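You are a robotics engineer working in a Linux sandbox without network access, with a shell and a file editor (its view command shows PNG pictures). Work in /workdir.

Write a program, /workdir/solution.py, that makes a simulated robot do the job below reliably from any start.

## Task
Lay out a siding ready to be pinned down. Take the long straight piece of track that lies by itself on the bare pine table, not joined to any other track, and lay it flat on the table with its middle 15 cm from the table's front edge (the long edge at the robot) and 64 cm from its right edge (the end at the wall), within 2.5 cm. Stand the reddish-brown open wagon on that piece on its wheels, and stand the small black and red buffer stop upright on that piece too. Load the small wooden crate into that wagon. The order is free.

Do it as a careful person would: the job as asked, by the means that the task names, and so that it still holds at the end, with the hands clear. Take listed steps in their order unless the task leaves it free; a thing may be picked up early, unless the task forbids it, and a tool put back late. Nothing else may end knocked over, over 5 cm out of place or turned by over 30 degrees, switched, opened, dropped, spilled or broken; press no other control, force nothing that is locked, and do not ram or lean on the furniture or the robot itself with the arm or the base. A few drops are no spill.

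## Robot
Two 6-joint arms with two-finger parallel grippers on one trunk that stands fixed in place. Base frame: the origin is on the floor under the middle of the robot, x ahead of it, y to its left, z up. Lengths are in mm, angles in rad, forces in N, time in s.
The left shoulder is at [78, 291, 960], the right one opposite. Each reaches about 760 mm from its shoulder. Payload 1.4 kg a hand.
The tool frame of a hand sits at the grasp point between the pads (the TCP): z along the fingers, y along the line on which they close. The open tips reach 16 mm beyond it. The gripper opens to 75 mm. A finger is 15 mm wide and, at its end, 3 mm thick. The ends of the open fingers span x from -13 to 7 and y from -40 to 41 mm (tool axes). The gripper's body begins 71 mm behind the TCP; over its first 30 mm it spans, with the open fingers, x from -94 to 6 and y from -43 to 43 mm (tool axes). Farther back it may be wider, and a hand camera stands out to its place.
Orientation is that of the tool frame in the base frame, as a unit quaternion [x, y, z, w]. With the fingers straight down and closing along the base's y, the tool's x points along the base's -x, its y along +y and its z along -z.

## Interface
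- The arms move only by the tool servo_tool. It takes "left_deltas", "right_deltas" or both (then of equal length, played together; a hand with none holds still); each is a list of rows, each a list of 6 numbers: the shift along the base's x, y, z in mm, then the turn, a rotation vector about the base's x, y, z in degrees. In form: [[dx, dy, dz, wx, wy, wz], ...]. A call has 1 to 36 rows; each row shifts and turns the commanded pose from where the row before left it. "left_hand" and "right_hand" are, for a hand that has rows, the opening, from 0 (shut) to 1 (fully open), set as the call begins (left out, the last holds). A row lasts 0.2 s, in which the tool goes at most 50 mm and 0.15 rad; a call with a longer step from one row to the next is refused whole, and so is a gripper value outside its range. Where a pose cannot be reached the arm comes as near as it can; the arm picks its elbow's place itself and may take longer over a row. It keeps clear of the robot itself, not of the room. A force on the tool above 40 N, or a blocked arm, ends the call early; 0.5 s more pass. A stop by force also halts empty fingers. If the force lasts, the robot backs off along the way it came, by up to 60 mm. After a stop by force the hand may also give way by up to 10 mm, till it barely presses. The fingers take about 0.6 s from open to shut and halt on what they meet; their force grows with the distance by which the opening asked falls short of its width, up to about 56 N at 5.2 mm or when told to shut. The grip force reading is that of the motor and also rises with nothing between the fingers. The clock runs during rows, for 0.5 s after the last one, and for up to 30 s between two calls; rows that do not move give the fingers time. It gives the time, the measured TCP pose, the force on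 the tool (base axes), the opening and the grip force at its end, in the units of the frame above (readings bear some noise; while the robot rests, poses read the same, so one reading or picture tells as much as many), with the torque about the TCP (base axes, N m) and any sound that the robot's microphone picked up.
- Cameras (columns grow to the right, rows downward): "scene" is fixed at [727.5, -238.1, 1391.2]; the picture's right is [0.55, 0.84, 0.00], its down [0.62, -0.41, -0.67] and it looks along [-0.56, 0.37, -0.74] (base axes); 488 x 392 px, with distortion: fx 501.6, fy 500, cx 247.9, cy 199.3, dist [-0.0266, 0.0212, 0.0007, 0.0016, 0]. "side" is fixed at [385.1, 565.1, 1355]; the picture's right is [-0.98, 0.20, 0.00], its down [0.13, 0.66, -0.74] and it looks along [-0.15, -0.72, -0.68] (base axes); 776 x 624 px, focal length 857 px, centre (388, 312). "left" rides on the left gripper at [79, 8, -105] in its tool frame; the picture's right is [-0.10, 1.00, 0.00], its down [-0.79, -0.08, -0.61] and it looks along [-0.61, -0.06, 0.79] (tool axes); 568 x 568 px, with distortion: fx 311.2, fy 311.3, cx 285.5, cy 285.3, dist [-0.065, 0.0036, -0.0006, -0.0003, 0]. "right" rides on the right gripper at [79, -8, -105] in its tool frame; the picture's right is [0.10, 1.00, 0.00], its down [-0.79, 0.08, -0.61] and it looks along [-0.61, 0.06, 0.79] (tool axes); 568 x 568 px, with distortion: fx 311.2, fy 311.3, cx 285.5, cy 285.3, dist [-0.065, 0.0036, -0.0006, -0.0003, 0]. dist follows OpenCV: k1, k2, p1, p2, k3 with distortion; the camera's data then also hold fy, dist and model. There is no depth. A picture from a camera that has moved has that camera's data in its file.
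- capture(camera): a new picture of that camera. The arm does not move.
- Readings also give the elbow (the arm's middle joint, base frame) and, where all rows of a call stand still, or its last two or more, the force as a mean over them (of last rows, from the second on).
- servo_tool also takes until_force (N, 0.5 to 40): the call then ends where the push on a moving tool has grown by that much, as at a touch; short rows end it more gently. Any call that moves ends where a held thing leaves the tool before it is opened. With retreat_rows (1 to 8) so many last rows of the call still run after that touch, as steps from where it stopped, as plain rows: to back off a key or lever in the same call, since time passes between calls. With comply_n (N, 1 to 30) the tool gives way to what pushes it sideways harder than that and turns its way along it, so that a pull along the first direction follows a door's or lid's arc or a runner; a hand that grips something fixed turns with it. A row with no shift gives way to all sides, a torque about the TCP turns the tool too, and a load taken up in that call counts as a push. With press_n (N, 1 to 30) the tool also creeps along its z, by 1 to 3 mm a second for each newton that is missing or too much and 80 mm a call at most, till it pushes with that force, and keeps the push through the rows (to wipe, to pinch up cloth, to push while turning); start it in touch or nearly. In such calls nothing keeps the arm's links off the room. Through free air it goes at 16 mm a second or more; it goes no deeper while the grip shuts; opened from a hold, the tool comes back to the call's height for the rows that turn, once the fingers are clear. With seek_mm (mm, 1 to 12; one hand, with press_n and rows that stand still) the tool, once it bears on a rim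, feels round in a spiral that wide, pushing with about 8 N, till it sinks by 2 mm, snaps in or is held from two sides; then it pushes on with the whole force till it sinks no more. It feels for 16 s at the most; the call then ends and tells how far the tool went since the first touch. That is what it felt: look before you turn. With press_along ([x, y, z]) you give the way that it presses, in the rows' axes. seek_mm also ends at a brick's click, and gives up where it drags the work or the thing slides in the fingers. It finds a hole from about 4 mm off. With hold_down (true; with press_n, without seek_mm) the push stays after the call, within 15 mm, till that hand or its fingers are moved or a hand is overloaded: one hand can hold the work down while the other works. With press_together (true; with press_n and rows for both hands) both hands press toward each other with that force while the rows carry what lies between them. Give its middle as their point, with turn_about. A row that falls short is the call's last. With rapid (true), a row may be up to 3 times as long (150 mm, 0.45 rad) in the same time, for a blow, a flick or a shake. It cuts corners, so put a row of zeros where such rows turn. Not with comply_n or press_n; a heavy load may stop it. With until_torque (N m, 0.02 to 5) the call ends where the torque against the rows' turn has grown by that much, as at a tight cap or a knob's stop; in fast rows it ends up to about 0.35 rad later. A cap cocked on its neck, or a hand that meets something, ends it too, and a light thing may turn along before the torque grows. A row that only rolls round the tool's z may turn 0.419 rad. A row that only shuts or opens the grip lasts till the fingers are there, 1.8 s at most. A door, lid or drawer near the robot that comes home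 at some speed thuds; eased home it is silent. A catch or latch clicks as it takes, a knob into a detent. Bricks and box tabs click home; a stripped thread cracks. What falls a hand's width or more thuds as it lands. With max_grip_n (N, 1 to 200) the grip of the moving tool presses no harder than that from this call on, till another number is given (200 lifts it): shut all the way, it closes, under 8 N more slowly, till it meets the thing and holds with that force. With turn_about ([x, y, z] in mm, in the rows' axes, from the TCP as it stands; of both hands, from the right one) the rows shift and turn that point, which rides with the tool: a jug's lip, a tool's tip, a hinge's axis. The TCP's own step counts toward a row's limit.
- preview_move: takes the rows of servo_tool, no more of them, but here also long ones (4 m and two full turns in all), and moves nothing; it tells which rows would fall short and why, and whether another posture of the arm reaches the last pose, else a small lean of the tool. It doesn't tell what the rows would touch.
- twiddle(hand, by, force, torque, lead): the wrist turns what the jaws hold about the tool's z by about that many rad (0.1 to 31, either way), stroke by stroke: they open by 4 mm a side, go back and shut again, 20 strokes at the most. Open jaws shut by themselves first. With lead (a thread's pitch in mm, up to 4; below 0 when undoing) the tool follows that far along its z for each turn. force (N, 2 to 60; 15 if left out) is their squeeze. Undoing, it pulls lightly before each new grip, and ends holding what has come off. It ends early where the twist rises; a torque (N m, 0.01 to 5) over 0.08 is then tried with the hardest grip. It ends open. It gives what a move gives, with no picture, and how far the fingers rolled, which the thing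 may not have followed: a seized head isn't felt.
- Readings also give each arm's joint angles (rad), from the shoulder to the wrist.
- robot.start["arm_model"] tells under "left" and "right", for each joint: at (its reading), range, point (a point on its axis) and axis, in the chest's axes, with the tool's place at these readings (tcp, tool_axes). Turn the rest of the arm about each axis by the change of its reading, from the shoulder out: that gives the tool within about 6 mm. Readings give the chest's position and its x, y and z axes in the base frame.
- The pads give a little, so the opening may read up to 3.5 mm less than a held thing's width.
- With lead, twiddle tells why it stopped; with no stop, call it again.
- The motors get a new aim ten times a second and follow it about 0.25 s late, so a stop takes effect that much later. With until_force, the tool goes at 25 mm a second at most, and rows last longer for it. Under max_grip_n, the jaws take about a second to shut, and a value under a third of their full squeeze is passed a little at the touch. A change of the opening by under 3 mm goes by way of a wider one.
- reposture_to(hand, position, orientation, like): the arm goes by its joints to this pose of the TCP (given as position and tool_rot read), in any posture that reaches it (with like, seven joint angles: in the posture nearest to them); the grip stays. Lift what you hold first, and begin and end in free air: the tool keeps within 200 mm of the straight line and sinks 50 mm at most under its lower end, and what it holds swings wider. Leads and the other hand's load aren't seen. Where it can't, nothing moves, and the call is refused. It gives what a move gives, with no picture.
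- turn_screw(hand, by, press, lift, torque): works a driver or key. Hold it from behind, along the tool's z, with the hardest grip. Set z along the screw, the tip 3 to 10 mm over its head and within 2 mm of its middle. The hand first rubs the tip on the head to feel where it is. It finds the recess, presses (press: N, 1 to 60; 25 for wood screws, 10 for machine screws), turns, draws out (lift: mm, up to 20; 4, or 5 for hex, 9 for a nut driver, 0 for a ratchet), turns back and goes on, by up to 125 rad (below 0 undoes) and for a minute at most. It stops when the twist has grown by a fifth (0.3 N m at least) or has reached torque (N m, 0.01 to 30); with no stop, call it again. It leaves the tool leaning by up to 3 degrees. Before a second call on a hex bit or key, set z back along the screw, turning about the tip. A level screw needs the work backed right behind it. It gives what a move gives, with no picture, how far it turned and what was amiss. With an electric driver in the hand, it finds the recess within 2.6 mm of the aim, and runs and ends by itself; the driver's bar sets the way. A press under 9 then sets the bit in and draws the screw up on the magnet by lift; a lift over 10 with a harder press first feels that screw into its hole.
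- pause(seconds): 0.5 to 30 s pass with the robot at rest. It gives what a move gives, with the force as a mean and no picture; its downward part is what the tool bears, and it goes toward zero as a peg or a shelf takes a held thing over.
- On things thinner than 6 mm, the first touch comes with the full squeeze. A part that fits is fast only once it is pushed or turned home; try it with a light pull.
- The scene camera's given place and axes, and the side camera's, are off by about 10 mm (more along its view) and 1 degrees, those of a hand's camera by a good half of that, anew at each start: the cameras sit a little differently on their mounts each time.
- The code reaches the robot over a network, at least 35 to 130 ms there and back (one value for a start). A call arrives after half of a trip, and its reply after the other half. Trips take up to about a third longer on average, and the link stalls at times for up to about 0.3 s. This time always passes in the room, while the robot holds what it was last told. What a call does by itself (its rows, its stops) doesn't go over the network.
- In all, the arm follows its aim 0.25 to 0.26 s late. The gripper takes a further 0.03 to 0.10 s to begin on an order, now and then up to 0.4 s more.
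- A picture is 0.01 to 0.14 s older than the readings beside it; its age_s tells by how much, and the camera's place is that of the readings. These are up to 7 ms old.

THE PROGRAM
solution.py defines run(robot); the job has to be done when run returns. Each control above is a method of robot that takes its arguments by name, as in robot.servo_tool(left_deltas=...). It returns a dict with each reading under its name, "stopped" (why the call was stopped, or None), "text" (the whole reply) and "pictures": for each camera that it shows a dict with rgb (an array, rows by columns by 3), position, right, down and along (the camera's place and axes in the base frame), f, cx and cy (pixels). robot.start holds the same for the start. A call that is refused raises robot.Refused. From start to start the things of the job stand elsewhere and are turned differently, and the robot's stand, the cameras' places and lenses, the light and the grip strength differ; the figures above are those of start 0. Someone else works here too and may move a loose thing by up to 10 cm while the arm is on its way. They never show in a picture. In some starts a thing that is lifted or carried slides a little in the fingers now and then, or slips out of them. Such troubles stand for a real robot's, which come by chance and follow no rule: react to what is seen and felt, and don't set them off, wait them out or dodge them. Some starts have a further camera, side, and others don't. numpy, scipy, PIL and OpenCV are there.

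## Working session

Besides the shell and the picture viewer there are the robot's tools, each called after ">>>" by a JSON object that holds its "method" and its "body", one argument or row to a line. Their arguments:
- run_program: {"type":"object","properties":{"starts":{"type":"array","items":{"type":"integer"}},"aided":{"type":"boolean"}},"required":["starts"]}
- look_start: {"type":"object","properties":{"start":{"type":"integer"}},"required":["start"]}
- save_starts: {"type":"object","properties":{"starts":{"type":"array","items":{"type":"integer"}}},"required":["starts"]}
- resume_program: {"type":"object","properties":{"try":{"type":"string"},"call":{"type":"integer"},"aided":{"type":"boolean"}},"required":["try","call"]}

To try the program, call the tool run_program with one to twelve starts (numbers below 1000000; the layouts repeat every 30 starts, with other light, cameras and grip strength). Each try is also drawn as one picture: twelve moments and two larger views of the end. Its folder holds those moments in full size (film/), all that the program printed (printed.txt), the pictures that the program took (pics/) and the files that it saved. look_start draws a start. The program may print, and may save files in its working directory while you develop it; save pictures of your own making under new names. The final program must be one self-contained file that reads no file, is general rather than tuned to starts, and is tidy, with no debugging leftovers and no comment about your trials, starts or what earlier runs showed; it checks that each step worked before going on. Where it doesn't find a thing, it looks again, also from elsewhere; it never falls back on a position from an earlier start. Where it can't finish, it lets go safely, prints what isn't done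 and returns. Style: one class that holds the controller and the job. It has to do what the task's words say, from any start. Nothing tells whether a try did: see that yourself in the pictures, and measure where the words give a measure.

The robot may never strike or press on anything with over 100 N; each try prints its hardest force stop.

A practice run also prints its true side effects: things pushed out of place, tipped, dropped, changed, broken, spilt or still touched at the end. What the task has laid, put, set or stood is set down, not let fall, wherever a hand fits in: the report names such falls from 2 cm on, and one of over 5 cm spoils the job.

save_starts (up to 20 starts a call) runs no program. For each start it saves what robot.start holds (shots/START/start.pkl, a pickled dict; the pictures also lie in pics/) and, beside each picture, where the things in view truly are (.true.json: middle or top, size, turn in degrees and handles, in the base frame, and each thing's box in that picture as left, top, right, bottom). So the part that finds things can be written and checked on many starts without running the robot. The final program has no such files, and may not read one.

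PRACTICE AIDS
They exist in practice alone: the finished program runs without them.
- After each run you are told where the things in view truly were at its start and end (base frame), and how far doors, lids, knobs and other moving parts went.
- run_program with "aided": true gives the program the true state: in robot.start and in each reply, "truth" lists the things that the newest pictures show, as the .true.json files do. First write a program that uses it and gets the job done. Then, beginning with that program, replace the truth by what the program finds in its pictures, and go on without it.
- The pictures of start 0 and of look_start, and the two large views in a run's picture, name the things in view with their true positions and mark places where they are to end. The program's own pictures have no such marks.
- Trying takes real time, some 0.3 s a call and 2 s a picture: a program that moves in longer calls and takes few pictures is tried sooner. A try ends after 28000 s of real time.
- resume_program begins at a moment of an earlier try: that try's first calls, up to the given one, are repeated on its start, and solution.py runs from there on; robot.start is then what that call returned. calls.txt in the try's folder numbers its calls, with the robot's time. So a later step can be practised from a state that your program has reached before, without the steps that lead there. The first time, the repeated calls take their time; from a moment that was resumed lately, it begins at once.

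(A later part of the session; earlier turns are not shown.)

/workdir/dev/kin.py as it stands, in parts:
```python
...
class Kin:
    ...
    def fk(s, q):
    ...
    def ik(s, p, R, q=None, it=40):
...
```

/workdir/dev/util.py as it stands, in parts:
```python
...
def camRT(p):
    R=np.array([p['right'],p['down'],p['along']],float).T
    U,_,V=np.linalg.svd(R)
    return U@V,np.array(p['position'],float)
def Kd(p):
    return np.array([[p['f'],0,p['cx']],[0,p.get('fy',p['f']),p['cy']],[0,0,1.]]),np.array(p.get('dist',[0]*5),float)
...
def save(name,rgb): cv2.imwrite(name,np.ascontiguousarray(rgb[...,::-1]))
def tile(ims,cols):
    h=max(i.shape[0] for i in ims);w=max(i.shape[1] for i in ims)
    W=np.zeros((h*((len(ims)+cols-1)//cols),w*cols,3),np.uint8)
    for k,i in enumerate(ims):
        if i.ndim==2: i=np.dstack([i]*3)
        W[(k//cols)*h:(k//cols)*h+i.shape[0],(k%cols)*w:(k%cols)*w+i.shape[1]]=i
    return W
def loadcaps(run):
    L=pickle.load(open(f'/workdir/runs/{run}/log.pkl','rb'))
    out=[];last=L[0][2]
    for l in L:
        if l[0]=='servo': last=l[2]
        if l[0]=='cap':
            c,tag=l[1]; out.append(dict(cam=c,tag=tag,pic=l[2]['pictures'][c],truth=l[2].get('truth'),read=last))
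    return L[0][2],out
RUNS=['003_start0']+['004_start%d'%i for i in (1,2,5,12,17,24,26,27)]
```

```bash
cd /workdir/dev; cat > core0.py <<'E'
from util import *
from types import SimpleNamespace as NS
exec(open('kin.py').read())
def rz(a): return np.array([[np.cos(a),-np.sin(a),0],[np.sin(a),np.cos(a),0],[0,0,1.]])
def box(x0,x1,y0,y1,z0,z1): return np.array([[x,y,z] for x in(x0,x1) for y in(y0,y1) for z in(z0,z1)],float)
def project(v,X):
    c=(X-v.t)@v.R; z=np.maximum(c[...,2],1.); x,y=c[...,0]/z,c[...,1]/z
    r2=np.minimum(x*x+y*y,3.); k1,k2,p1,p2,k3=v.dist; g=1+r2*(k1+r2*(k2+r2*k3)); near=r2<3
    xd=x*g+near*(2*p1*x*y+p2*(r2+2*x*x)); yd=y*g+near*(p1*(r2+2*y*y)+2*p2*x*y)
    return np.stack([xd*v.K[0,0]+v.K[0,2],yd*v.K[1,1]+v.K[1,2]],-1)
def sample(img,uv,outside=0.):
    uv=np.clip(np.asarray(uv,np.float32),-1e4,1e4); m=uv.reshape(-1,uv.shape[-2],2) if uv.ndim>2 else uv[None]
    return cv2.remap(img,m,None,cv2.INTER_LINEAR,borderMode=cv2.BORDER_CONSTANT,borderValue=outside).reshape(uv.shape[:-1])
def mkview(pic):
    f=cv2.GaussianBlur(pic['rgb'].astype(np.float32),(0,0),.7)+5
    r=np.log(f[...,0]/f[...,1]); b=np.log(f[...,2]/f[...,1])
    y=(b<-.55)&(r>.1)&(r<.55)&(f[...,0]>60)
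    r-=np.median(r[y]); b-=np.median(b[y]); lev=np.median(f[y],0)
    K,d=Kd(pic); R,t=camRT(pic)
    return NS(rgb=pic['rgb'],K=K,dist=d,R=R,t=t,R0=R,t0=t,maps=dict(red=r,grey=b,tan=b+2.5*r,dark=-f[...,0]/lev[0],seam=-np.log(f[...,1]),rail=f[...,2]/lev[0]))
THR=dict(red=.08,grey=.07,tan=.07,dark=.06,seam=.04,rail=.03)
def probe(v,X,T,kind,radius,block=None,straight=False):
    """X world points, T tangents with the inside on the left in the image"""
    uv=project(v,X); d=project(v,X+T*.01)-uv; d/=np.linalg.norm(d,axis=1)[:,None]+1e-12
    n=np.c_[d[:,1],-d[:,0]]
    ok=(((X-v.t)@v.R)[:,2]>20)&(uv>4).all(1)&(uv<np.array(v.rgb.shape[1::-1])-5).all(1)
    idx=np.nonzero(ok)[0]
    if len(idx)<2: return None
    uv,n,d=uv[idx],n[idx],d[idx]
    o=np.arange(-radius-3,radius+3.01,.5); P=uv[:,None]+n[:,None]*o[:,None]
    f=sum(sample(v.maps[kind],P+d[:,None]*k,np.nan) for k in(-1,0,1))/3
    if kind in('seam','rail'): resp=f[:,6:-6]-(f[:,:-12]+f[:,12:])/2; st=f[:,6:-6]-np.maximum(f[:,:-12],f[:,12:])
    else: resp=st=f[:,4:-8]-f[:,8:-4]
    o=o[6:-6]; bad=np.isnan(resp)
    if block is not None: bad|=sample(block,P[:,6:-6])>0
    resp=np.where(bad,0,resp); st=np.where(bad,0,st)
    mid=np.zeros(len(idx)); wid=radius
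    if straight and radius>3:
        s=np.r_[0,np.cumsum(np.linalg.norm(np.diff(uv,axis=0),axis=1))]; s/=s[-1]+1e-9
        a=np.arange(0,len(o),2); I=np.rint(a[:,None,None]*(1-s)+a[None,:,None]*s).astype(int)
        g=cv2.blur(np.clip(st/(3*THR[kind]),0,1).astype(np.float32),(3,1))
        S=g[np.arange(len(idx)),I].sum(-1); i,j=np.unravel_index(S.argmax(),S.shape); mid=o[I[i,j]]; wid=3
    k=np.clip((resp*np.exp(-.5*((o-mid[:,None])/wid)**2)*(np.abs(o-mid[:,None])<=wid)).argmax(1),1,len(o)-2); i=np.arange(len(idx))
    for _ in range(2): k=np.clip(k+(resp[i,k+1]>resp[i,k])*1-(resp[i,k-1]>resp[i,k])*1,1,len(o)-2)
    l,c,r=resp[i,k-1],resp[i,k],resp[i,k+1]
    good=(st[i,k]>THR[kind])&(c>=l)&(c>=r)&~bad[i,k-1]&~bad[i,k+1]
    off=o[k]+.25*(r-l)/np.maximum(2*c-l-r,1e-6)
    return NS(idx=idx[good],uv=(uv+n*off[:,None])[good],n=n[good],tried=int((~bad[:,len(o)//2]).sum()),st=c[good])
def hull_samples(v,V,R,t,step=3.):
    uv=project(v,V@R.T+t); h=cv2.convexHull(uv.astype(np.float32),clockwise=False,returnPoints=False)[:,0]
    A,B,F=[],[],[]
    for a,b in zip(h,np.roll(h,-1)):
        L=np.linalg.norm(uv[a]-uv[b])
        if L<5 or L>1500: continue
        for s in np.linspace(2/L,1-2/L,max(2,int(L/step))): A.append(a);B.append(b);F.append(s)
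    return np.array(A,int),np.array(B,int),np.array(F)[:,None]
def gn(fun,x,prior,its=3,scale=.7):
    for _ in range(its):
        r=fun(x); p=prior(x); J=[];Jp=[]
        for i in range(len(x)):
            y=x.copy(); y[i]+=1e-4; J.append((fun(y)-r)/1e-4); Jp.append((prior(y)-p)/1e-4)
        J=np.array(J).T;Jp=np.array(Jp).T; w=1/(1+(r/scale)**2)/2.**2
        x=x-np.linalg.solve(J.T@(J*w[:,None])+Jp.T@Jp,J.T@(w*r)+Jp.T@p)
    return x
MOUNT={'left':([-28.45,-31.35,91.75],[79.26,7.75,-104.35]),'right':([-30.57,-27.71,81.08],[79.25,-7.81,-104.86])}
def drawpts(im,uv,col,s=1):
    for p in uv: cv2.circle(im,tuple(np.int32((p+.5)*s*16-8)),10,col,-1,cv2.LINE_AA,4)
E
cat > fing.py <<'E'
from core0 import *
from scipy.optimize import least_squares
TIP=np.array([[4,0,15],[4,1.6,15],[-8,0,17.5],[-8,1.6,16],[2.7,6.5,-10.3],[2.7,0,-10.3],[-31,.8,-5]],float)
sets=[]
for run in RUNS:
    st,C=loadcaps(run)
    for h in('left','right'):
        cs=[c for c in C if c['cam']==h and c['tag'] not in('corner',)][:6]
        if run==RUNS[0] and h=='left': cs=[c for c in C if c['cam']==h][-7:-1]
        if len(cs)>=2 and not(run==RUNS[0] and h=='right'): sets.append((h,[(mkview(c['pic']),c['read'][h+'_finger_gap']) for c in cs]))
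def setpose(v,h,m):
    v.R=Rot.from_rotvec(m[3:],degrees=True).as_matrix()@Rot.from_rotvec(MOUNT[h][0],degrees=True).as_matrix(); v.t=MOUNT[h][1]+m[:3]
def meas(h,vs,m,V,rad):
    G=[]
    for v,g in vs:
        setpose(v,h,m)
        for s in(-1,1):
            W=(V+[0,g/2,0])*[1,s,1]; A,B,F=hull_samples(v,W,np.eye(3),0,2)
            k=~(np.isin(A,(4,5,6))&np.isin(B,(4,5,6))); A,B,F=A[k],B[k],F[k]
            # explicit end sample
            X=W[A]*(1-F)+W[B]*F; T=W[B]-W[A]
            e=probe(v,X,T,'dark',rad)
            if e: G.append((v,g,s,A[e.idx],B[e.idx],F[e.idx],e))
            T=(W[1]-W[0])*s; e=probe(v,np.array([(W[0]+W[1])/2]*4),np.array([T]*4),'dark',rad)
            if e: G.append((v,g,s,np.zeros(len(e.idx),int),np.ones(len(e.idx),int),np.full((len(e.idx),1),.5),e))
    return G
def res(h,G,m,V):
    o=[]; v=G[0][0]; setpose(v,h,m)
    X=np.concatenate([((V[A]*(1-F)+V[B]*F)+[0,g/2,0])*[1,s,1] for _,g,s,A,B,F,e in G])
    return ((project(v,X)-np.concatenate([e.uv for *_,e in G]))*np.concatenate([e.n for *_,e in G])).sum(1)
SIG=np.array([3,3,3,.35,.35,.35])
ms=[np.zeros(6) for _ in sets]; V=TIP.copy()
for rad in(16,16,8,4,3,3,2,2):
    Gs=[meas(h,vs,m,V,rad) for (h,vs),m in zip(sets,ms)]
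    ms=[gn(lambda m:res(h,G,m,V),m,lambda m:m/SIG,4,max(.5,rad/4)) for (h,vs),m,G in zip(sets,ms,Gs)]
    if rad<=4:
        V=gn(lambda x:np.concatenate([res(h,G,m,x.reshape(-1,3)) for (h,vs),m,G in zip(sets,ms,Gs)]),V.ravel(),lambda x:(x-TIP.ravel())/np.tile([1,.5,1],7),2).reshape(-1,3)
for (h,vs),m,G in zip(sets,ms,Gs):
    r=res(h,G,m,V); print(h,m.round(1),len(r),np.median(abs(r)).round(2))
print(np.mean(ms,0).round(2),np.std(ms,0).round(2)); print(V.round(2))
ims=[]
for (h,vs),m,G in list(zip(sets,ms,Gs))[:8]:
    v,g=vs[1]; setpose(v,h,m); im=cv2.resize(v.rgb,None,fx=4,fy=4,interpolation=cv2.INTER_CUBIC)
    for s in(-1,1):
        uv=project(v,(V+[0,g/2,0])*[1,s,1]); cv2.polylines(im,[np.int32((cv2.convexHull(uv.astype(np.float32))+.5)*64-8)],True,(0,255,255),1,cv2.LINE_AA,4)
        c=np.int32(uv[0]*4); ims.append(im[c[1]-30:c[1]+220,c[0]-110:c[0]+110].copy())
save('../m.png',tile(ims,8))
E
time python3 fing.py
```

```text
left [ 1.  -2.3 -5.8  0.2 -0.2 -0.3] 744 0.13
left [ 1.4 -4.7 -0.2  0.1  0.  -0. ] 508 0.11
right [-0.5 -5.3 -1.2  0.3  0.1  0. ] 523 0.11
left [-3.   1.9  1.8  0.3  0.  -0.6] 413 0.12
right [-2.8 -1.6 -1.2  0.1 -0.1  0.1] 251 0.11
left [-6.3  0.2  4.  -0.4  0.1  0.3] 700 0.14
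right [ 0.5 -8.1 -2.9  0.1 -0.   0.6] 276 0.22
left [ 0.4  3.2  1.2 -0.3  0.1  0.3] 678 0.13
right [ 0.4 -1.4 -2.8 -0.2 -0.1  0.1] 394 0.1
left [-6.7 -2.6 -5.   0.1 -0.2  0. ] 262 0.12
right [-5.   0.1  2.9 -0.1  0.   0. ] 548 0.12
left [-8.6 -3.2  9.   0.1 -0.1 -0.2] 677 0.11
right [ 1.6  1.1 -0.1  0.   0.  -0. ] 510 0.1
left [-4.8  0.1  4.8 -0.4 -0.   0.2] 415 0.14
right [ 1.1 -4.   5.5 -0.1  0.1  0.2] 464 0.15
left [-0.6 -1.1 -1.5 -0.   0.  -0.1] 268 0.09
right [-5.5 -0.8  3.8  0.3 -0.2 -0.2] 526 0.12
[-2.2  -1.68  0.72  0.01 -0.02  0.03] [3.24 2.73 3.82 0.22 0.11 0.26]
[[  2.23  -0.2   15.81]
 [  2.66   2.34  15.79]
 [ -8.99  -0.15  16.26]
 [ -8.     1.6   16.  ]
 [  2.51   7.05  -9.89]
 [  2.7    0.   -10.3 ]
 [-29.67   0.35  -6.27]]
real	0m3.663s
user	0m4.121s
sys	0m0.575s
```

View /workdir/m.png

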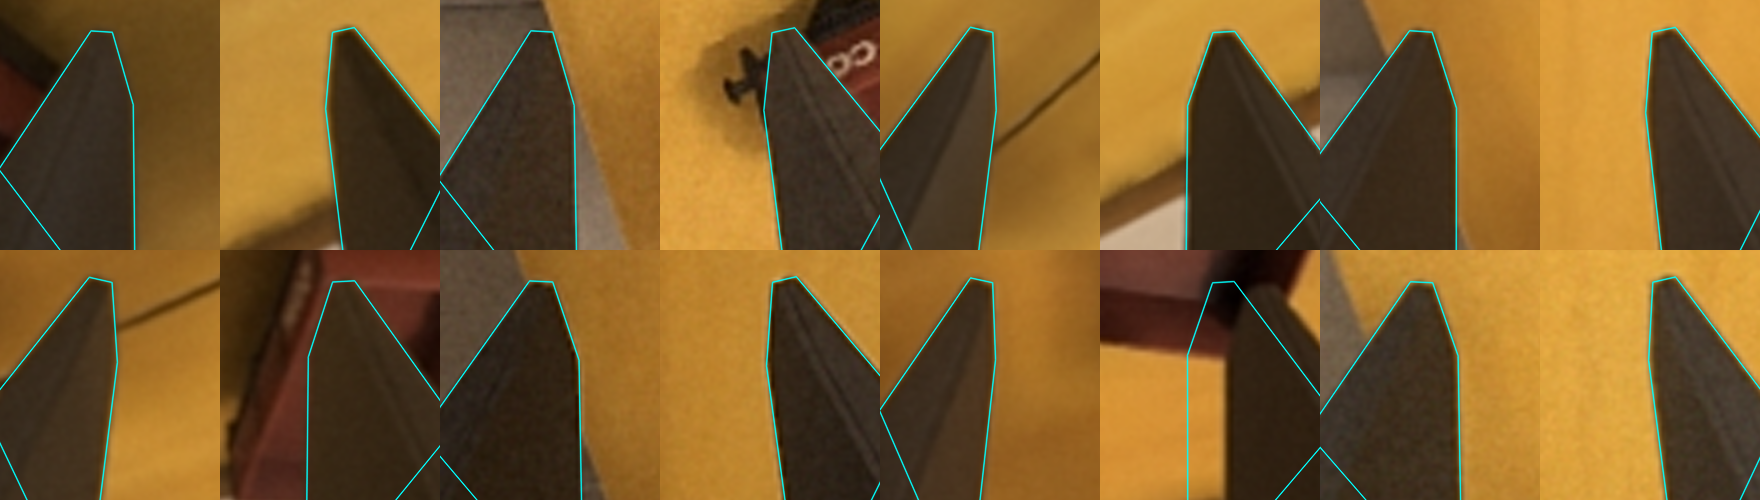

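```bash
cd /workdir/dev; cat >> core0.py <<'E'
TIP=np.array([[4.7,-.2,15.8],[5.1,2.3,15.8],[-6.5,-.15,16.2],[-6.5,1.6,16],[5,7,-9.9],[5.2,0,-10.3],[-27.2,.35,-6.3]])
ROOT=np.array([[5,7,-9.9],[5,0,-10],[-27,0,-6],[5.5,25,-47],[5.5,25,-62],[5.5,0,-62],[-66,0,-40]])
def gmask(v,Rm,tm,gap,grow=4):
    w=NS(K=v.K,dist=v.dist,R=Rm,t=tm); m=np.zeros(v.rgb.shape[:2],np.uint8)
    for s in(-1,1):
        for V in(TIP,ROOT): cv2.fillConvexPoly(m,cv2.convexHull(np.int32(np.rint(project(w,(V+[0,gap/2,0])*[1,s,1])))),1)
    e=project(w,np.array([[7,y,-57] for y in np.linspace(-90,90,13)]))
    cv2.fillPoly(m,[np.int32(np.r_[e,[[e[-1,0],999],[e[0,0],999]]])],1)
    return cv2.dilate(m,cv2.getStructuringElement(cv2.MORPH_ELLIPSE,(2*grow+1,)*2))
def calib_mount(h,vs):
    R0=Rot.from_rotvec(MOUNT[h][0],degrees=True).as_matrix(); t0=np.array(MOUNT[h][1]); m=np.zeros(6)
    def cam(v,m): return NS(K=v.K,dist=v.dist,rgb=v.rgb,maps=v.maps,R=Rot.from_rotvec(m[3:],degrees=True).as_matrix()@R0,t=t0+m[:3])
    def outline(w,g,s):
        W=(TIP+[0,g/2,0])*[1,s,1]; A,B,F=hull_samples(w,W,np.eye(3),0,2); k=(A<4)|(B<4); A,B,F=A[k],B[k],F[k]
        return np.r_[W[A]*(1-F)+W[B]*F,[(W[0]+W[1])/2]*4],np.r_[W[B]-W[A],[(W[1]-W[0])*s]*4]
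    dk=sum(np.clip(v.maps['dark'],-.6,0) for v,g in vs)/len(vs); w=cam(vs[0][0],m); g=vs[0][1]
    X,T=[np.concatenate(a) for a in zip(*[outline(w,g,s) for s in(-1,1)])]
    uv=project(w,X); d=project(w,X+.01*T)-uv; n=np.c_[d[:,1],-d[:,0]]/np.linalg.norm(d,axis=1)[:,None]
    G=np.mgrid[-12:12.1:1,-12:12.1:1,-12:12.1:1].reshape(3,-1).T; P=project(w,X[None]-G[:,None])
    sc=np.clip(sample(dk,P-n*2)-sample(dk,P+n*2),-.1,.25).mean(1)-2e-5*(G**2).sum(1); m[:3]=G[sc.argmax()]
    for rad in(4,2,2):
        E=[]
        for v,g in vs:
            for s in(-1,1):
                X,T=outline(cam(v,m),g,s); e=probe(cam(v,m),X,T,'dark',rad)
                if e: E.append((X[e.idx],e.uv,e.n))
        X,uv,n=[np.concatenate(a) for a in zip(*E)]
        m=gn(lambda m:((project(cam(v,m),X)-uv)*n).sum(1),m,lambda m:m/np.array([4,4,4,.35,.35,.35]),3)
    w=cam(v,m); return w.R,w.t,m
E
cat > loc.py <<'E'
from core0 import *
import sys
U=np.array([1,-1,0])/2**.5; N=np.array([1,1,0])/2**.5; Z=np.array([0,0,1.])
def lines(v,G,O,trk):
    """O: table origin (front edge at goal u). yields name, X, T, kind"""
    u=np.r_[-700:640:4.][:,None]; cam=(v.t-O)@N
    if cam>3: yield 'front',O+u*U,U,'grey'
    yield 'seam',O+u*U+G['s']*N,U,'seam'
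    u=np.r_[-700:G['xb']-5:4.][:,None]; yield 'board',O+u*U+G['b']*N+G['zb']*Z,-U,'grey'
    n=np.r_[G['b']+5:600:4.][:,None]; yield 'bend',O+G['xb']*U+n*N+G['zb']*Z,-N,'grey'
    n=np.r_[5:400:4.][:,None]; yield 'end',O+G['xr']*U+n*N,N,'grey'
    u=np.r_[-160:160:3.][:,None]
    for s in(-1,1): yield 'rail%d'%s,trk+u*U+s*G['g']*N+G['zr']*Z,U,'rail'
G0=dict(s=167,b=280,zb=10,xb=190,xr=640,g=8.85,zr=4.)
def setup(run):
    st,C=loadcaps(run); t=[t for t in st['truth'] if t['name'][:4]=='long' and t['centre'][2]<755][0]
    trk=np.r_[t['centre'][:2],750.]; O=trk+30*U-70*N; V=[]
    for h in('left','right'):
        cs=[c for c in C if c['cam']==h]
        if not cs: continue
        K=Kin(st,h); vs=[(mkview(c['pic']),c['read'][h+'_finger_gap']) for c in cs]
        Rm,tm,m=calib_mount(h,[x for x in vs if x[1]>74][-5:])
        R0=Rot.from_rotvec(MOUNT[h][0],degrees=True).as_matrix()
        for c,(v,g) in zip(cs,vs):
            Rt=v.R@R0.T; q,_=K.ik(v.t-Rt@MOUNT[h][1],Rt,np.array(c['read'][h+'_joint angles'])[K.J],5)
            v.q=q[0]; v.kin=K; v.Rm,v.tm=Rm,tm; v.h=h; v.tag=c['tag']; v.block=gmask(v,Rm,tm,g); v.dq=np.zeros(6); v.O=O; v.trk=trk; v.truth=c['truth']; v.run=run; v.gap=g
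            for t in c['truth']:
                if t['name'][:4]=='long' and t['centre'][2]<755: v.trk=np.r_[t['centre'][:2],750.]
            V.append(v)
    return V
def pose(v,dq):
    p,R,_=v.kin.fk(v.q+dq); v.R=R[0]@v.Rm; v.t=p[0]+R[0]@v.tm
def measure(v,G,rad,use=None):
    E={}
    for nm,X,T,kind in lines(v,G,v.O,v.trk):
        if use and nm not in use: continue
        uv=project(v,X); k=np.r_[0,np.cumsum(np.linalg.norm(np.diff(uv,axis=0),axis=1))]//3; keep=np.nonzero(np.r_[True,np.diff(k)>0])[0]
        e=probe(v,X[keep],np.tile(-T,(len(keep),1)) if kind=='grey' else np.tile(T,(len(keep),1)),kind,rad,v.block.astype(np.float32),True)
        if e and len(e.idx)>max(8,.3*e.tried): e.idx=keep[e.idx]; E[nm]=e
    return E
def resid(v,G,E):
    o=[np.zeros(0)]
    for nm,X,T,kind in lines(v,G,v.O,v.trk):
        if nm in E: e=E[nm]; o.append(((project(v,X[np.minimum(e.idx,len(X)-1)])-e.uv)*e.n).sum(1))
    return np.concatenate(o)
def draw(v,G,E=None):
    im=v.rgb.copy(); im[v.block>0]//=2
    for nm,X,T,kind in lines(v,G,v.O,v.trk):
        X=X[((X-v.t)@v.R)[:,2]>30]; cv2.polylines(im,[np.int32(np.clip(project(v,X),-2e3,2e3)*16)],False,(0,255,255),1,cv2.LINE_AA,4)
    for e in (E or {}).values(): drawpts(im,e.uv,(255,0,255))
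    return im[:420]
if __name__=='__main__':
    V=setup(sys.argv[1]); ims=[]
    for v in V[:12]:
        pose(v,v.dq); E=measure(v,G0,40,('front','seam','board','bend','end')); ims.append(draw(v,G0,E))
    save('../m.png',cv2.resize(tile(ims,4),None,fx=.8,fy=.8,interpolation=cv2.INTER_AREA))
E
time python3 loc.py 004_start12
```

```text
real	0m1.127s
user	0m1.048s
sys	0m0.290s
```

View /workdir/m.png

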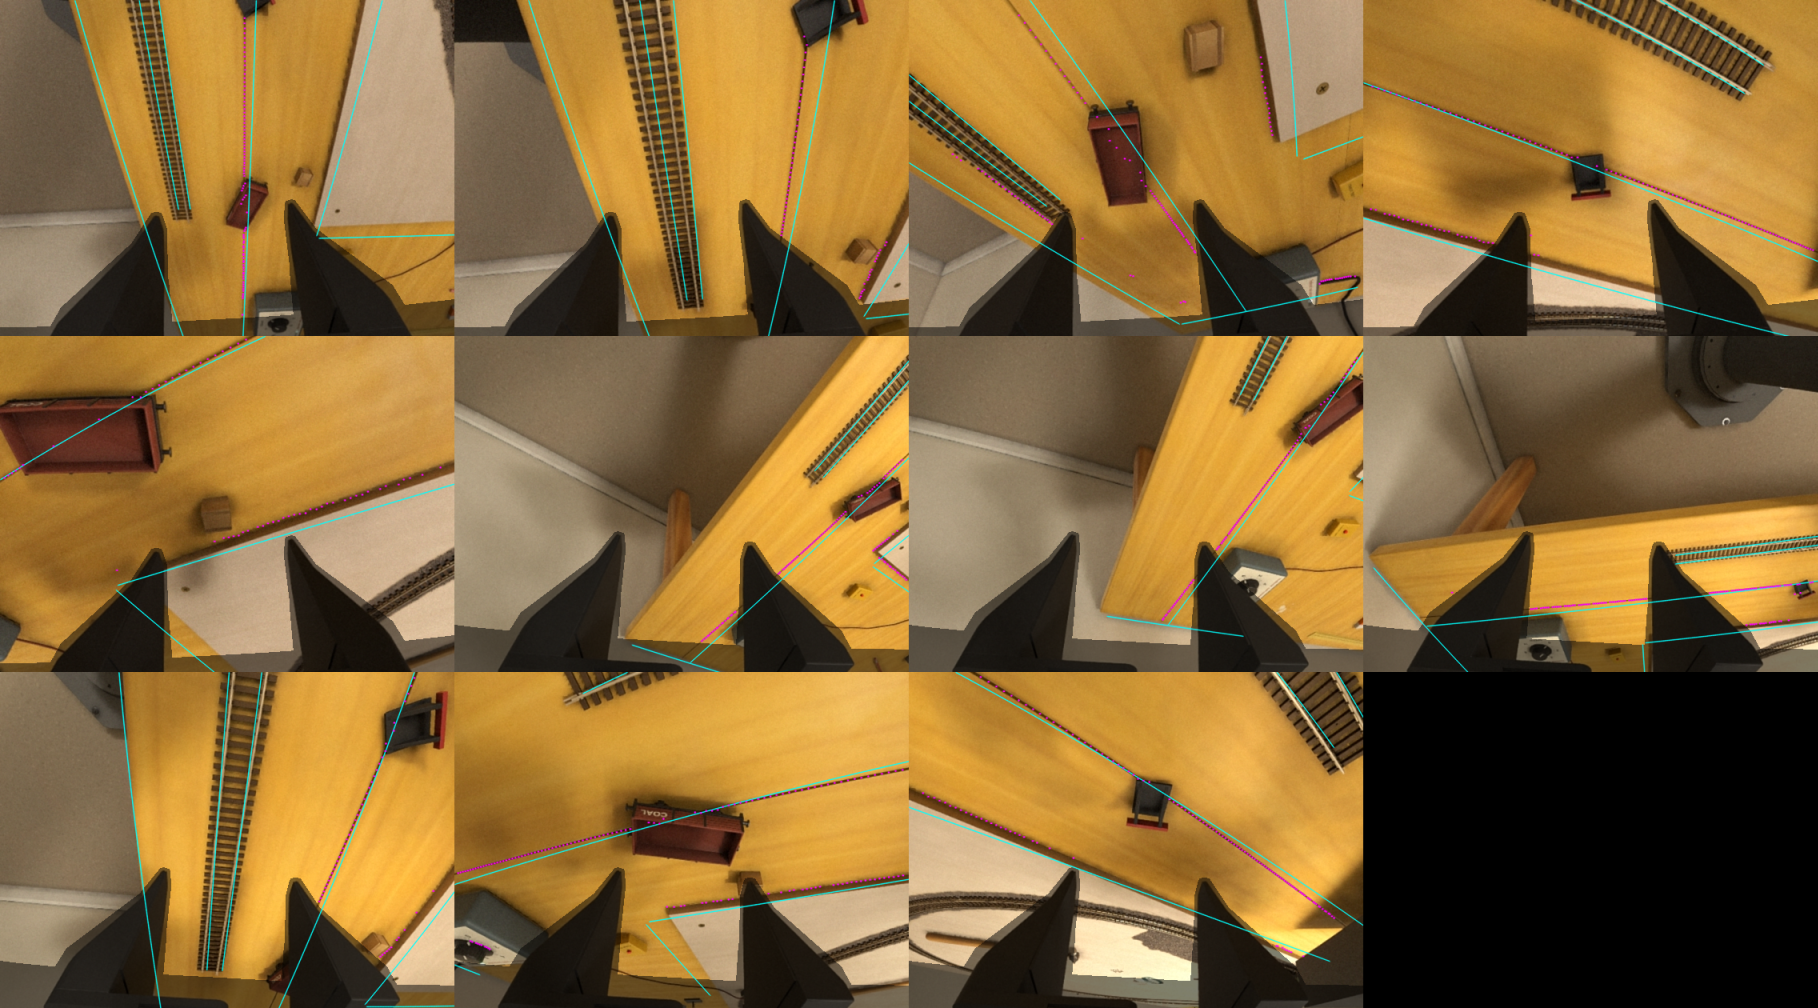

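```bash
cd /workdir/dev; sed -i "s/np.tile(-T,(len(keep),1)) if kind=='grey' else //" loc.py; cat > loc2.py <<'E'
from loc import *
np.set_printoptions(suppress=True,linewidth=200)
G=dict(G0); G.update(s=160,b=270,xb=170)
ALL=[]
def fitv(v,G,rads,mean,sig,use=None):
    for rad in rads:
        pose(v,v.dq); v.E=measure(v,G,rad,use if rad>8 else None)
        def f(x): pose(v,x); return resid(v,G,v.E)
        v.dq=gn(f,v.dq,lambda x:(x-mean)/sig,3,max(.5,rad/5)); pose(v,v.dq)
for run in RUNS: ALL+=setup(run)
L=('front','seam','board')
for v in ALL: fitv(v,G,(40,15,6,3),0,.03,L)
keys=['s','b','xb','xr','g','zr']
for it in range(6):
    for run in RUNS:
        for h in('left','right'):
            vs=[v for v in ALL if v.run==run and v.h==h]
            if not vs: continue
            mean=np.median([v.dq for v in vs],0)
            for v in vs:
                if it<3: v.dq=mean.copy(); fitv(v,G,(20,6,3),mean,.02,L)
                else: fitv(v,G,(3,),mean,.02)
                v.mean=mean
    for v in ALL:
        v.E.pop('bend',0); v.E.pop('end',0)
    # Schur step on the table's dimensions
    ks=['s','b','g','zr','front']; H=np.eye(5)*1e-3; gr=np.zeros(5)
    for v in ALL:
        O=v.O.copy()
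        def f(x):
            pose(v,x[:6]); g=dict(G); v.O=O+x[10]*N
            for k,d in zip(ks[:4],x[6:]): g[k]+=d
            r=resid(v,g,v.E); v.O=O; return r
        x=np.r_[v.dq,np.zeros(5)]; r=f(x); J=np.array([(f(x+1e-4*e)-r)/1e-4 for e in np.eye(11)]).T; w=1/(1+(r/.5)**2)/4; pose(v,v.dq)
        A=J.T@(J*w[:,None]); b=J.T@(w*r); A[:6,:6]+=np.eye(6)/.02**2; b[:6]+=(v.dq-v.mean)/.02**2
        S=A[6:,:6]@np.linalg.inv(A[:6,:6]); H+=A[6:,6:]-S@A[:6,6:]; gr+=b[6:]-S@b[:6]
    H[4,4]+=1e6
    d=-np.linalg.solve(H,gr)
    for k,dd in zip(ks[:4],d): G[k]+=dd
    print({k:round(float(x),2) for k,x in G.items()},np.sqrt(np.diag(np.linalg.inv(H))).round(2))
for v in ALL:
    if v.run in RUNS[:1]+RUNS[3:5]: r=resid(v,G,v.E); print(v.run[4:],v.h[0],v.tag[:5].ljust(5),v.q.round(2),np.degrees(v.dq).round(1),''.join(k[0] for k in v.E),np.median(abs(r)).round(2))
vs=[v for v in ALL if v.run==RUNS[4]]
save('../m.png',cv2.resize(tile([draw(v,G,v.E) for v in vs[:12]],4),None,fx=.8,fy=.8,interpolation=cv2.INTER_AREA))
pickle.dump((G,[(v.run,v.h,v.q,v.dq,list(v.E)) for v in ALL]),open('loc.pkl','wb'))
E
time python3 loc2.py
```

```text
{'s': 163.17, 'b': 273.08, 'zb': 10.0, 'xb': 170.0, 'xr': 640.0, 'g': 8.79, 'zr': 5.23} [0.23 0.5  0.04 0.38 0.  ]
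{'s': 164.38, 'b': 274.54, 'zb': 10.0, 'xb': 170.0, 'xr': 640.0, 'g': 8.79, 'zr': 5.48} [0.18 0.46 0.02 0.19 0.  ]
{'s': 164.86, 'b': 274.99, 'zb': 10.0, 'xb': 170.0, 'xr': 640.0, 'g': 8.81, 'zr': 5.57} [0.16 0.44 0.02 0.15 0.  ]
{'s': 165.18, 'b': 275.51, 'zb': 10.0, 'xb': 170.0, 'xr': 640.0, 'g': 8.83, 'zr': 5.6} [0.16 0.43 0.02 0.14 0.  ]
{'s': 165.37, 'b': 275.82, 'zb': 10.0, 'xb': 170.0, 'xr': 640.0, 'g': 8.84, 'zr': 5.58} [0.16 0.42 0.02 0.14 0.  ]
{'s': 165.48, 'b': 276.07, 'zb': 10.0, 'xb': 170.0, 'xr': 640.0, 'g': 8.85, 'zr': 5.58} [0.15 0.42 0.02 0.13 0.  ]
start0 l       [ 0.61  0.37  1.5   1.28  1.57 -0.16] [-0.4 -0.4 -0.5  2.3  2.3  3.3] fsbrr 0.26
start0 l       [ 0.77  0.7   1.39  1.05  1.57 -0.01] [-1.1 -0.5  0.5  2.4  2.   2.6] fsbrr 0.13
start0 l       [ 0.77  0.77  1.46  0.9   1.57 -0.01] [-1.2 -0.5  0.5  2.4  1.7  2.4] fsbrr 0.1
start0 l       [ 0.5   0.81  1.34  0.98  1.57 -0.17] [-1.2 -0.5  0.4  2.3  1.2  2.2] fsbrr 0.23
start0 l       [0.38 0.72 1.56 0.88 1.57 1.28] [-0.8 -0.8  0.7  3.1  1.9  2.5] sb 0.22
start0 l       [0.29 0.54 1.88 0.7  1.57 0.51] [-0.8 -0.9  0.5  2.6  1.8  2.6] sbr 0.18
start0 l       [ 0.46  0.53  1.95  0.68  1.57 -0.88] [-2.5 -0.3  0.1  2.6  0.7  1.3] fsbrr 0.31
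start0 l       [0.69 0.97 1.08 0.73 1.61 0.14] [-0.9 -0.2  0.6  2.2  1.3  2.4] fsbrr 0.11
start0 l       [ 0.53  0.7   1.21  1.24  1.57 -0.  ] [-1.  -0.7  0.4  2.5  1.5  2.4] fsbrr 0.18
start0 l       [ 0.53  0.7   1.21  1.24  1.57 -0.  ] [-1.  -0.7  0.4  2.4  1.5  2.4] fsbrr 0.2
start0 l       [ 0.53  0.7   1.21  1.24  1.57 -0.01] [-0.9 -0.7  0.4  2.4  1.5  2.5] fsbrr 0.19
start0 r       [-0.03  0.34  1.34  1.44  1.58  0.32] [ 0.3  0.4  1.2  1.4  1.  -2.2] srr 0.07
start0 r       [-0.09  0.52  1.09  1.42  1.58  0.33] [ 0.1 -0.   1.1  1.4  1.1 -2.5] sr 0.09
start5 l over  [ 0.62  0.71  0.95  1.39  1.56 -0.08] [ 0.1  0.3 -1.5 -1.1 -1.   0. ] fsbrr 0.2
start5 l long  [0.88 0.98 1.03 1.12 1.56 0.09] [ 0.1  0.3 -0.9 -1.2 -0.9 -0.1] fsrr 0.12
start5 l open  [0.54 0.84 1.27 1.02 1.57 0.77] [ 0.7  0.1 -0.9 -1.3 -0.9  0.2] sbrr 0.18
start5 l buffe [0.41 0.1  2.43 0.61 1.57 0.71] [ 1.4 -0.6 -0.7 -1.  -1.1  1.1] sbrr 0.17
start5 l model [ 0.71  1.19  0.66  0.87  1.54 -0.06] [-0.1  0.3 -0.6 -1.  -0.6 -0.4] fsbrr 0.41
start5 r corne [0.06 0.33 1.4  1.41 1.57 0.41] [ 0.4  1.3 -2.6  3.1  2.5 -0.9] sbrr 0.12
start5 r corne [0.23 0.4  1.32 1.31 1.69 0.83] [ 1.2  1.3 -2.5  4.   2.1 -0.6] sbrr 0.08
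start5 r corne [ 0.11  0.42  1.38  1.33  1.58 -0.41] [ 1.   1.2 -2.3  3.7  2.  -0.9] sbrr 0.14
start5 r long  [0.63 0.54 1.74 0.85 1.57 1.41] [ 1.1  1.3 -2.6  4.1  2.4 -0.8] fsbrr 0.11
start5 r open  [0.76 1.11 0.79 1.14 1.63 0.54] [ 0.8  2.  -3.5  4.3  2.8 -1. ] sbrr 0.31
start5 r buffe [ 1.22  1.08  0.86  0.99  1.41 -0.61] [ 0.5  2.1 -2.3  3.   3.4 -1.7] sb 0.22
start5 r model [ 0.56  0.92  1.12  1.08  1.56 -1.79] [ 2.   1.7 -3.4  4.6  2.5 -0.2] fsbrr 0.47
start12 l over  [ 0.62  0.68  1.01  1.36  1.56 -0.08] [-0.2 -0.6  0.2  1.8  1.1 -0.9] fsbrr 0.16
start12 l long  [ 0.77  0.74  1.44  0.95  1.57 -0.01] [-0.4 -0.4  0.2  1.5  1.  -1. ] fsbrr 0.1
start12 l open  [ 0.58  1.13  0.63  1.14  1.41 -0.6 ] [-0.8 -0.1  0.3  1.5  0.6 -1.1] fsbrr 0.16
start12 l buffe [0.3  0.33 2.1  0.71 1.57 1.59] [ 0.1 -0.8  0.1  1.6  1.1 -0.8] sbrr 0.18
start12 l model [0.4  1.22 0.56 1.26 1.69 0.9 ] [ 0.  -0.3  0.3  1.4  0.7 -0.8] sb 0.34
start12 r corne [0.07 0.34 1.38 1.42 1.57 0.42] [-0.3 -1.4 -0.6  0.5  0.6 -1.4] sbrr 0.09
start12 r corne [0.24 0.39 1.33 1.31 1.7  0.84] [ 0.6 -0.9 -0.3  0.6  0.2 -1.2] srr 0.08
start12 r corne [ 0.11  0.41  1.39  1.33  1.58 -0.41] [ 0.1 -1.3  0.   0.7 -0.2 -1.8] sbrr 0.18
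start12 r long  [0.76 0.72 1.48 0.93 1.57 1.55] [ 0.5 -0.3 -0.2  0.1  1.2 -1.2] fsbrr 0.08
start12 r open  [0.6  1.12 0.73 1.01 1.64 0.23] [ 0.6 -0.6  0.1  0.9  0.8 -1.5] sb 0.17
start12 r buffe [ 1.    0.98  0.97  0.77  1.46 -0.26] [ 0.9  0.2  0.2 -0.3  1.  -1.4] sbrr 0.16
real	0m23.900s
user	0m22.853s
sys	0m1.364s
```

View /workdir/m.png

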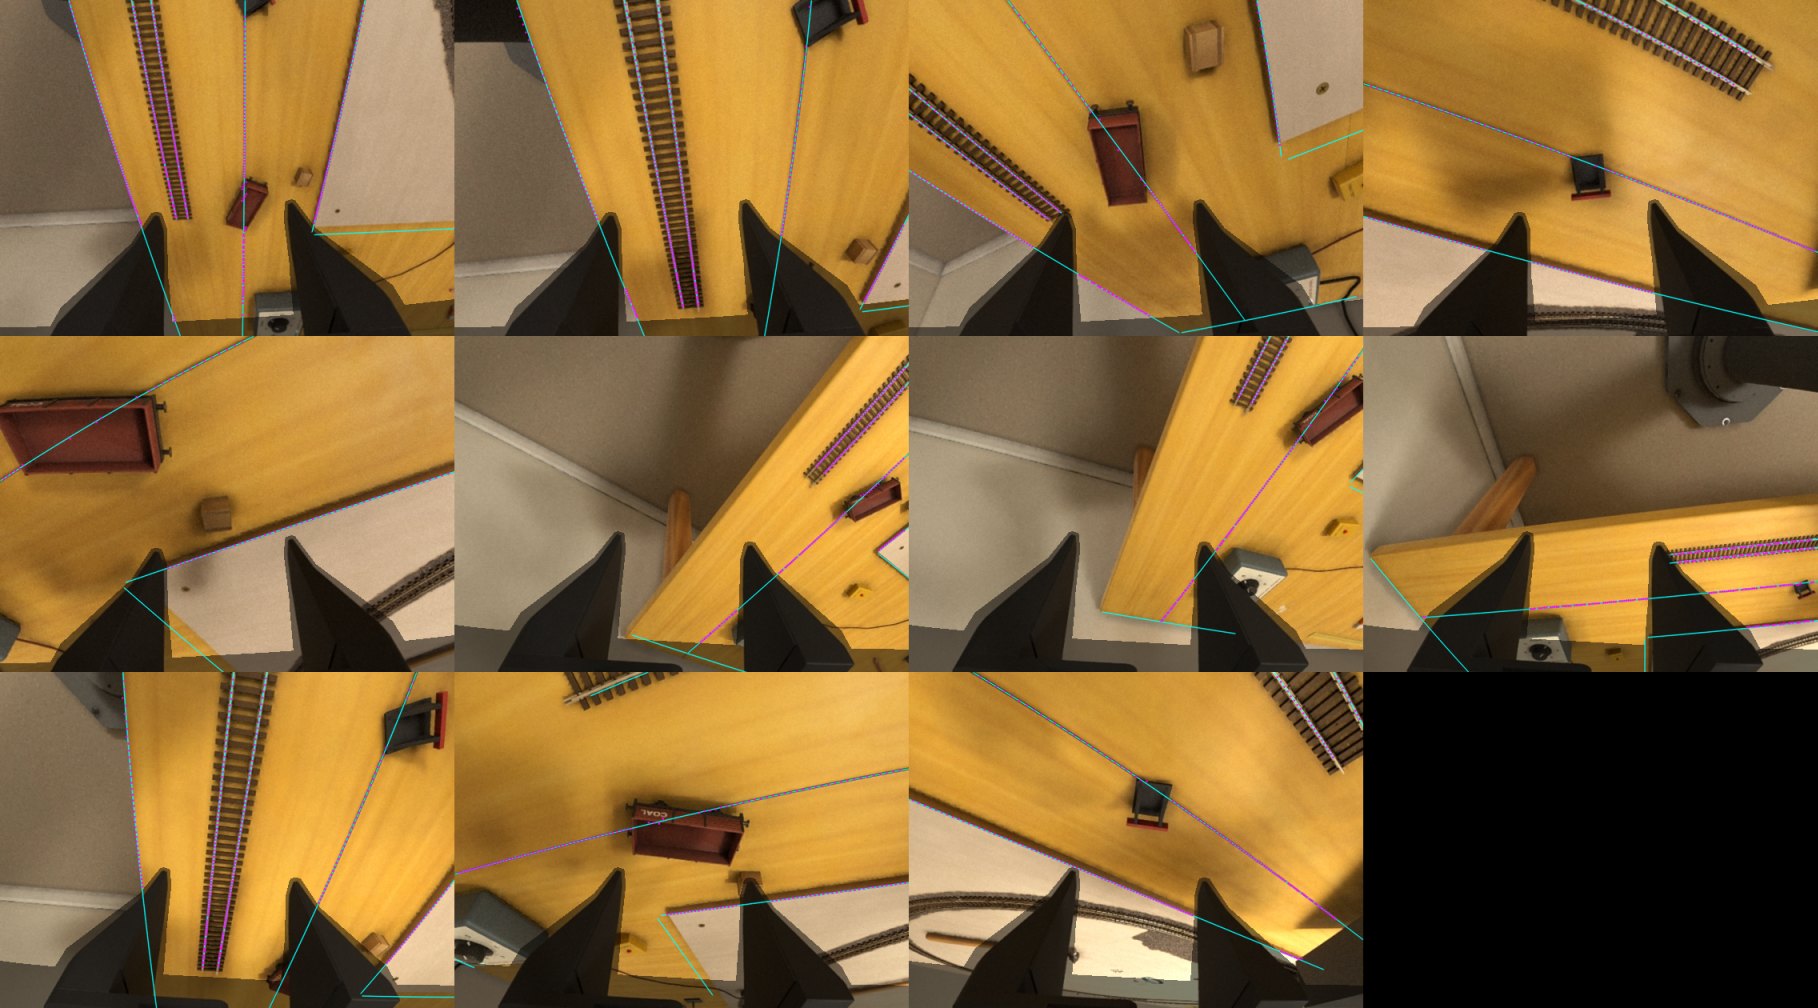

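```bash
cd /workdir; ls; ls dev runs; wc -l dev/*.py
```

```text
__pycache__
dev
m.png
m2.png
m_scene.png
pics
runs
shots
solution.py
start0
summ.py
dev:
base.py
core0.py
e1.py
e2.py
e2c.py
e3.py
fing.py
kin.py
loc.pkl
loc.py
loc2.py
mont.py
util.py

runs:
003_start0
004_start1
004_start12
004_start17
004_start2
004_start24
004_start26
004_start27
004_start5
005_start0
   41 dev/base.py
   96 dev/core0.py
   30 dev/e1.py
   57 dev/e2.py
   26 dev/e2c.py
   29 dev/e3.py
   47 dev/fing.py
   34 dev/kin.py
   56 dev/loc.py
   45 dev/loc2.py
   14 dev/mont.py
   35 dev/util.py
  510 total
```

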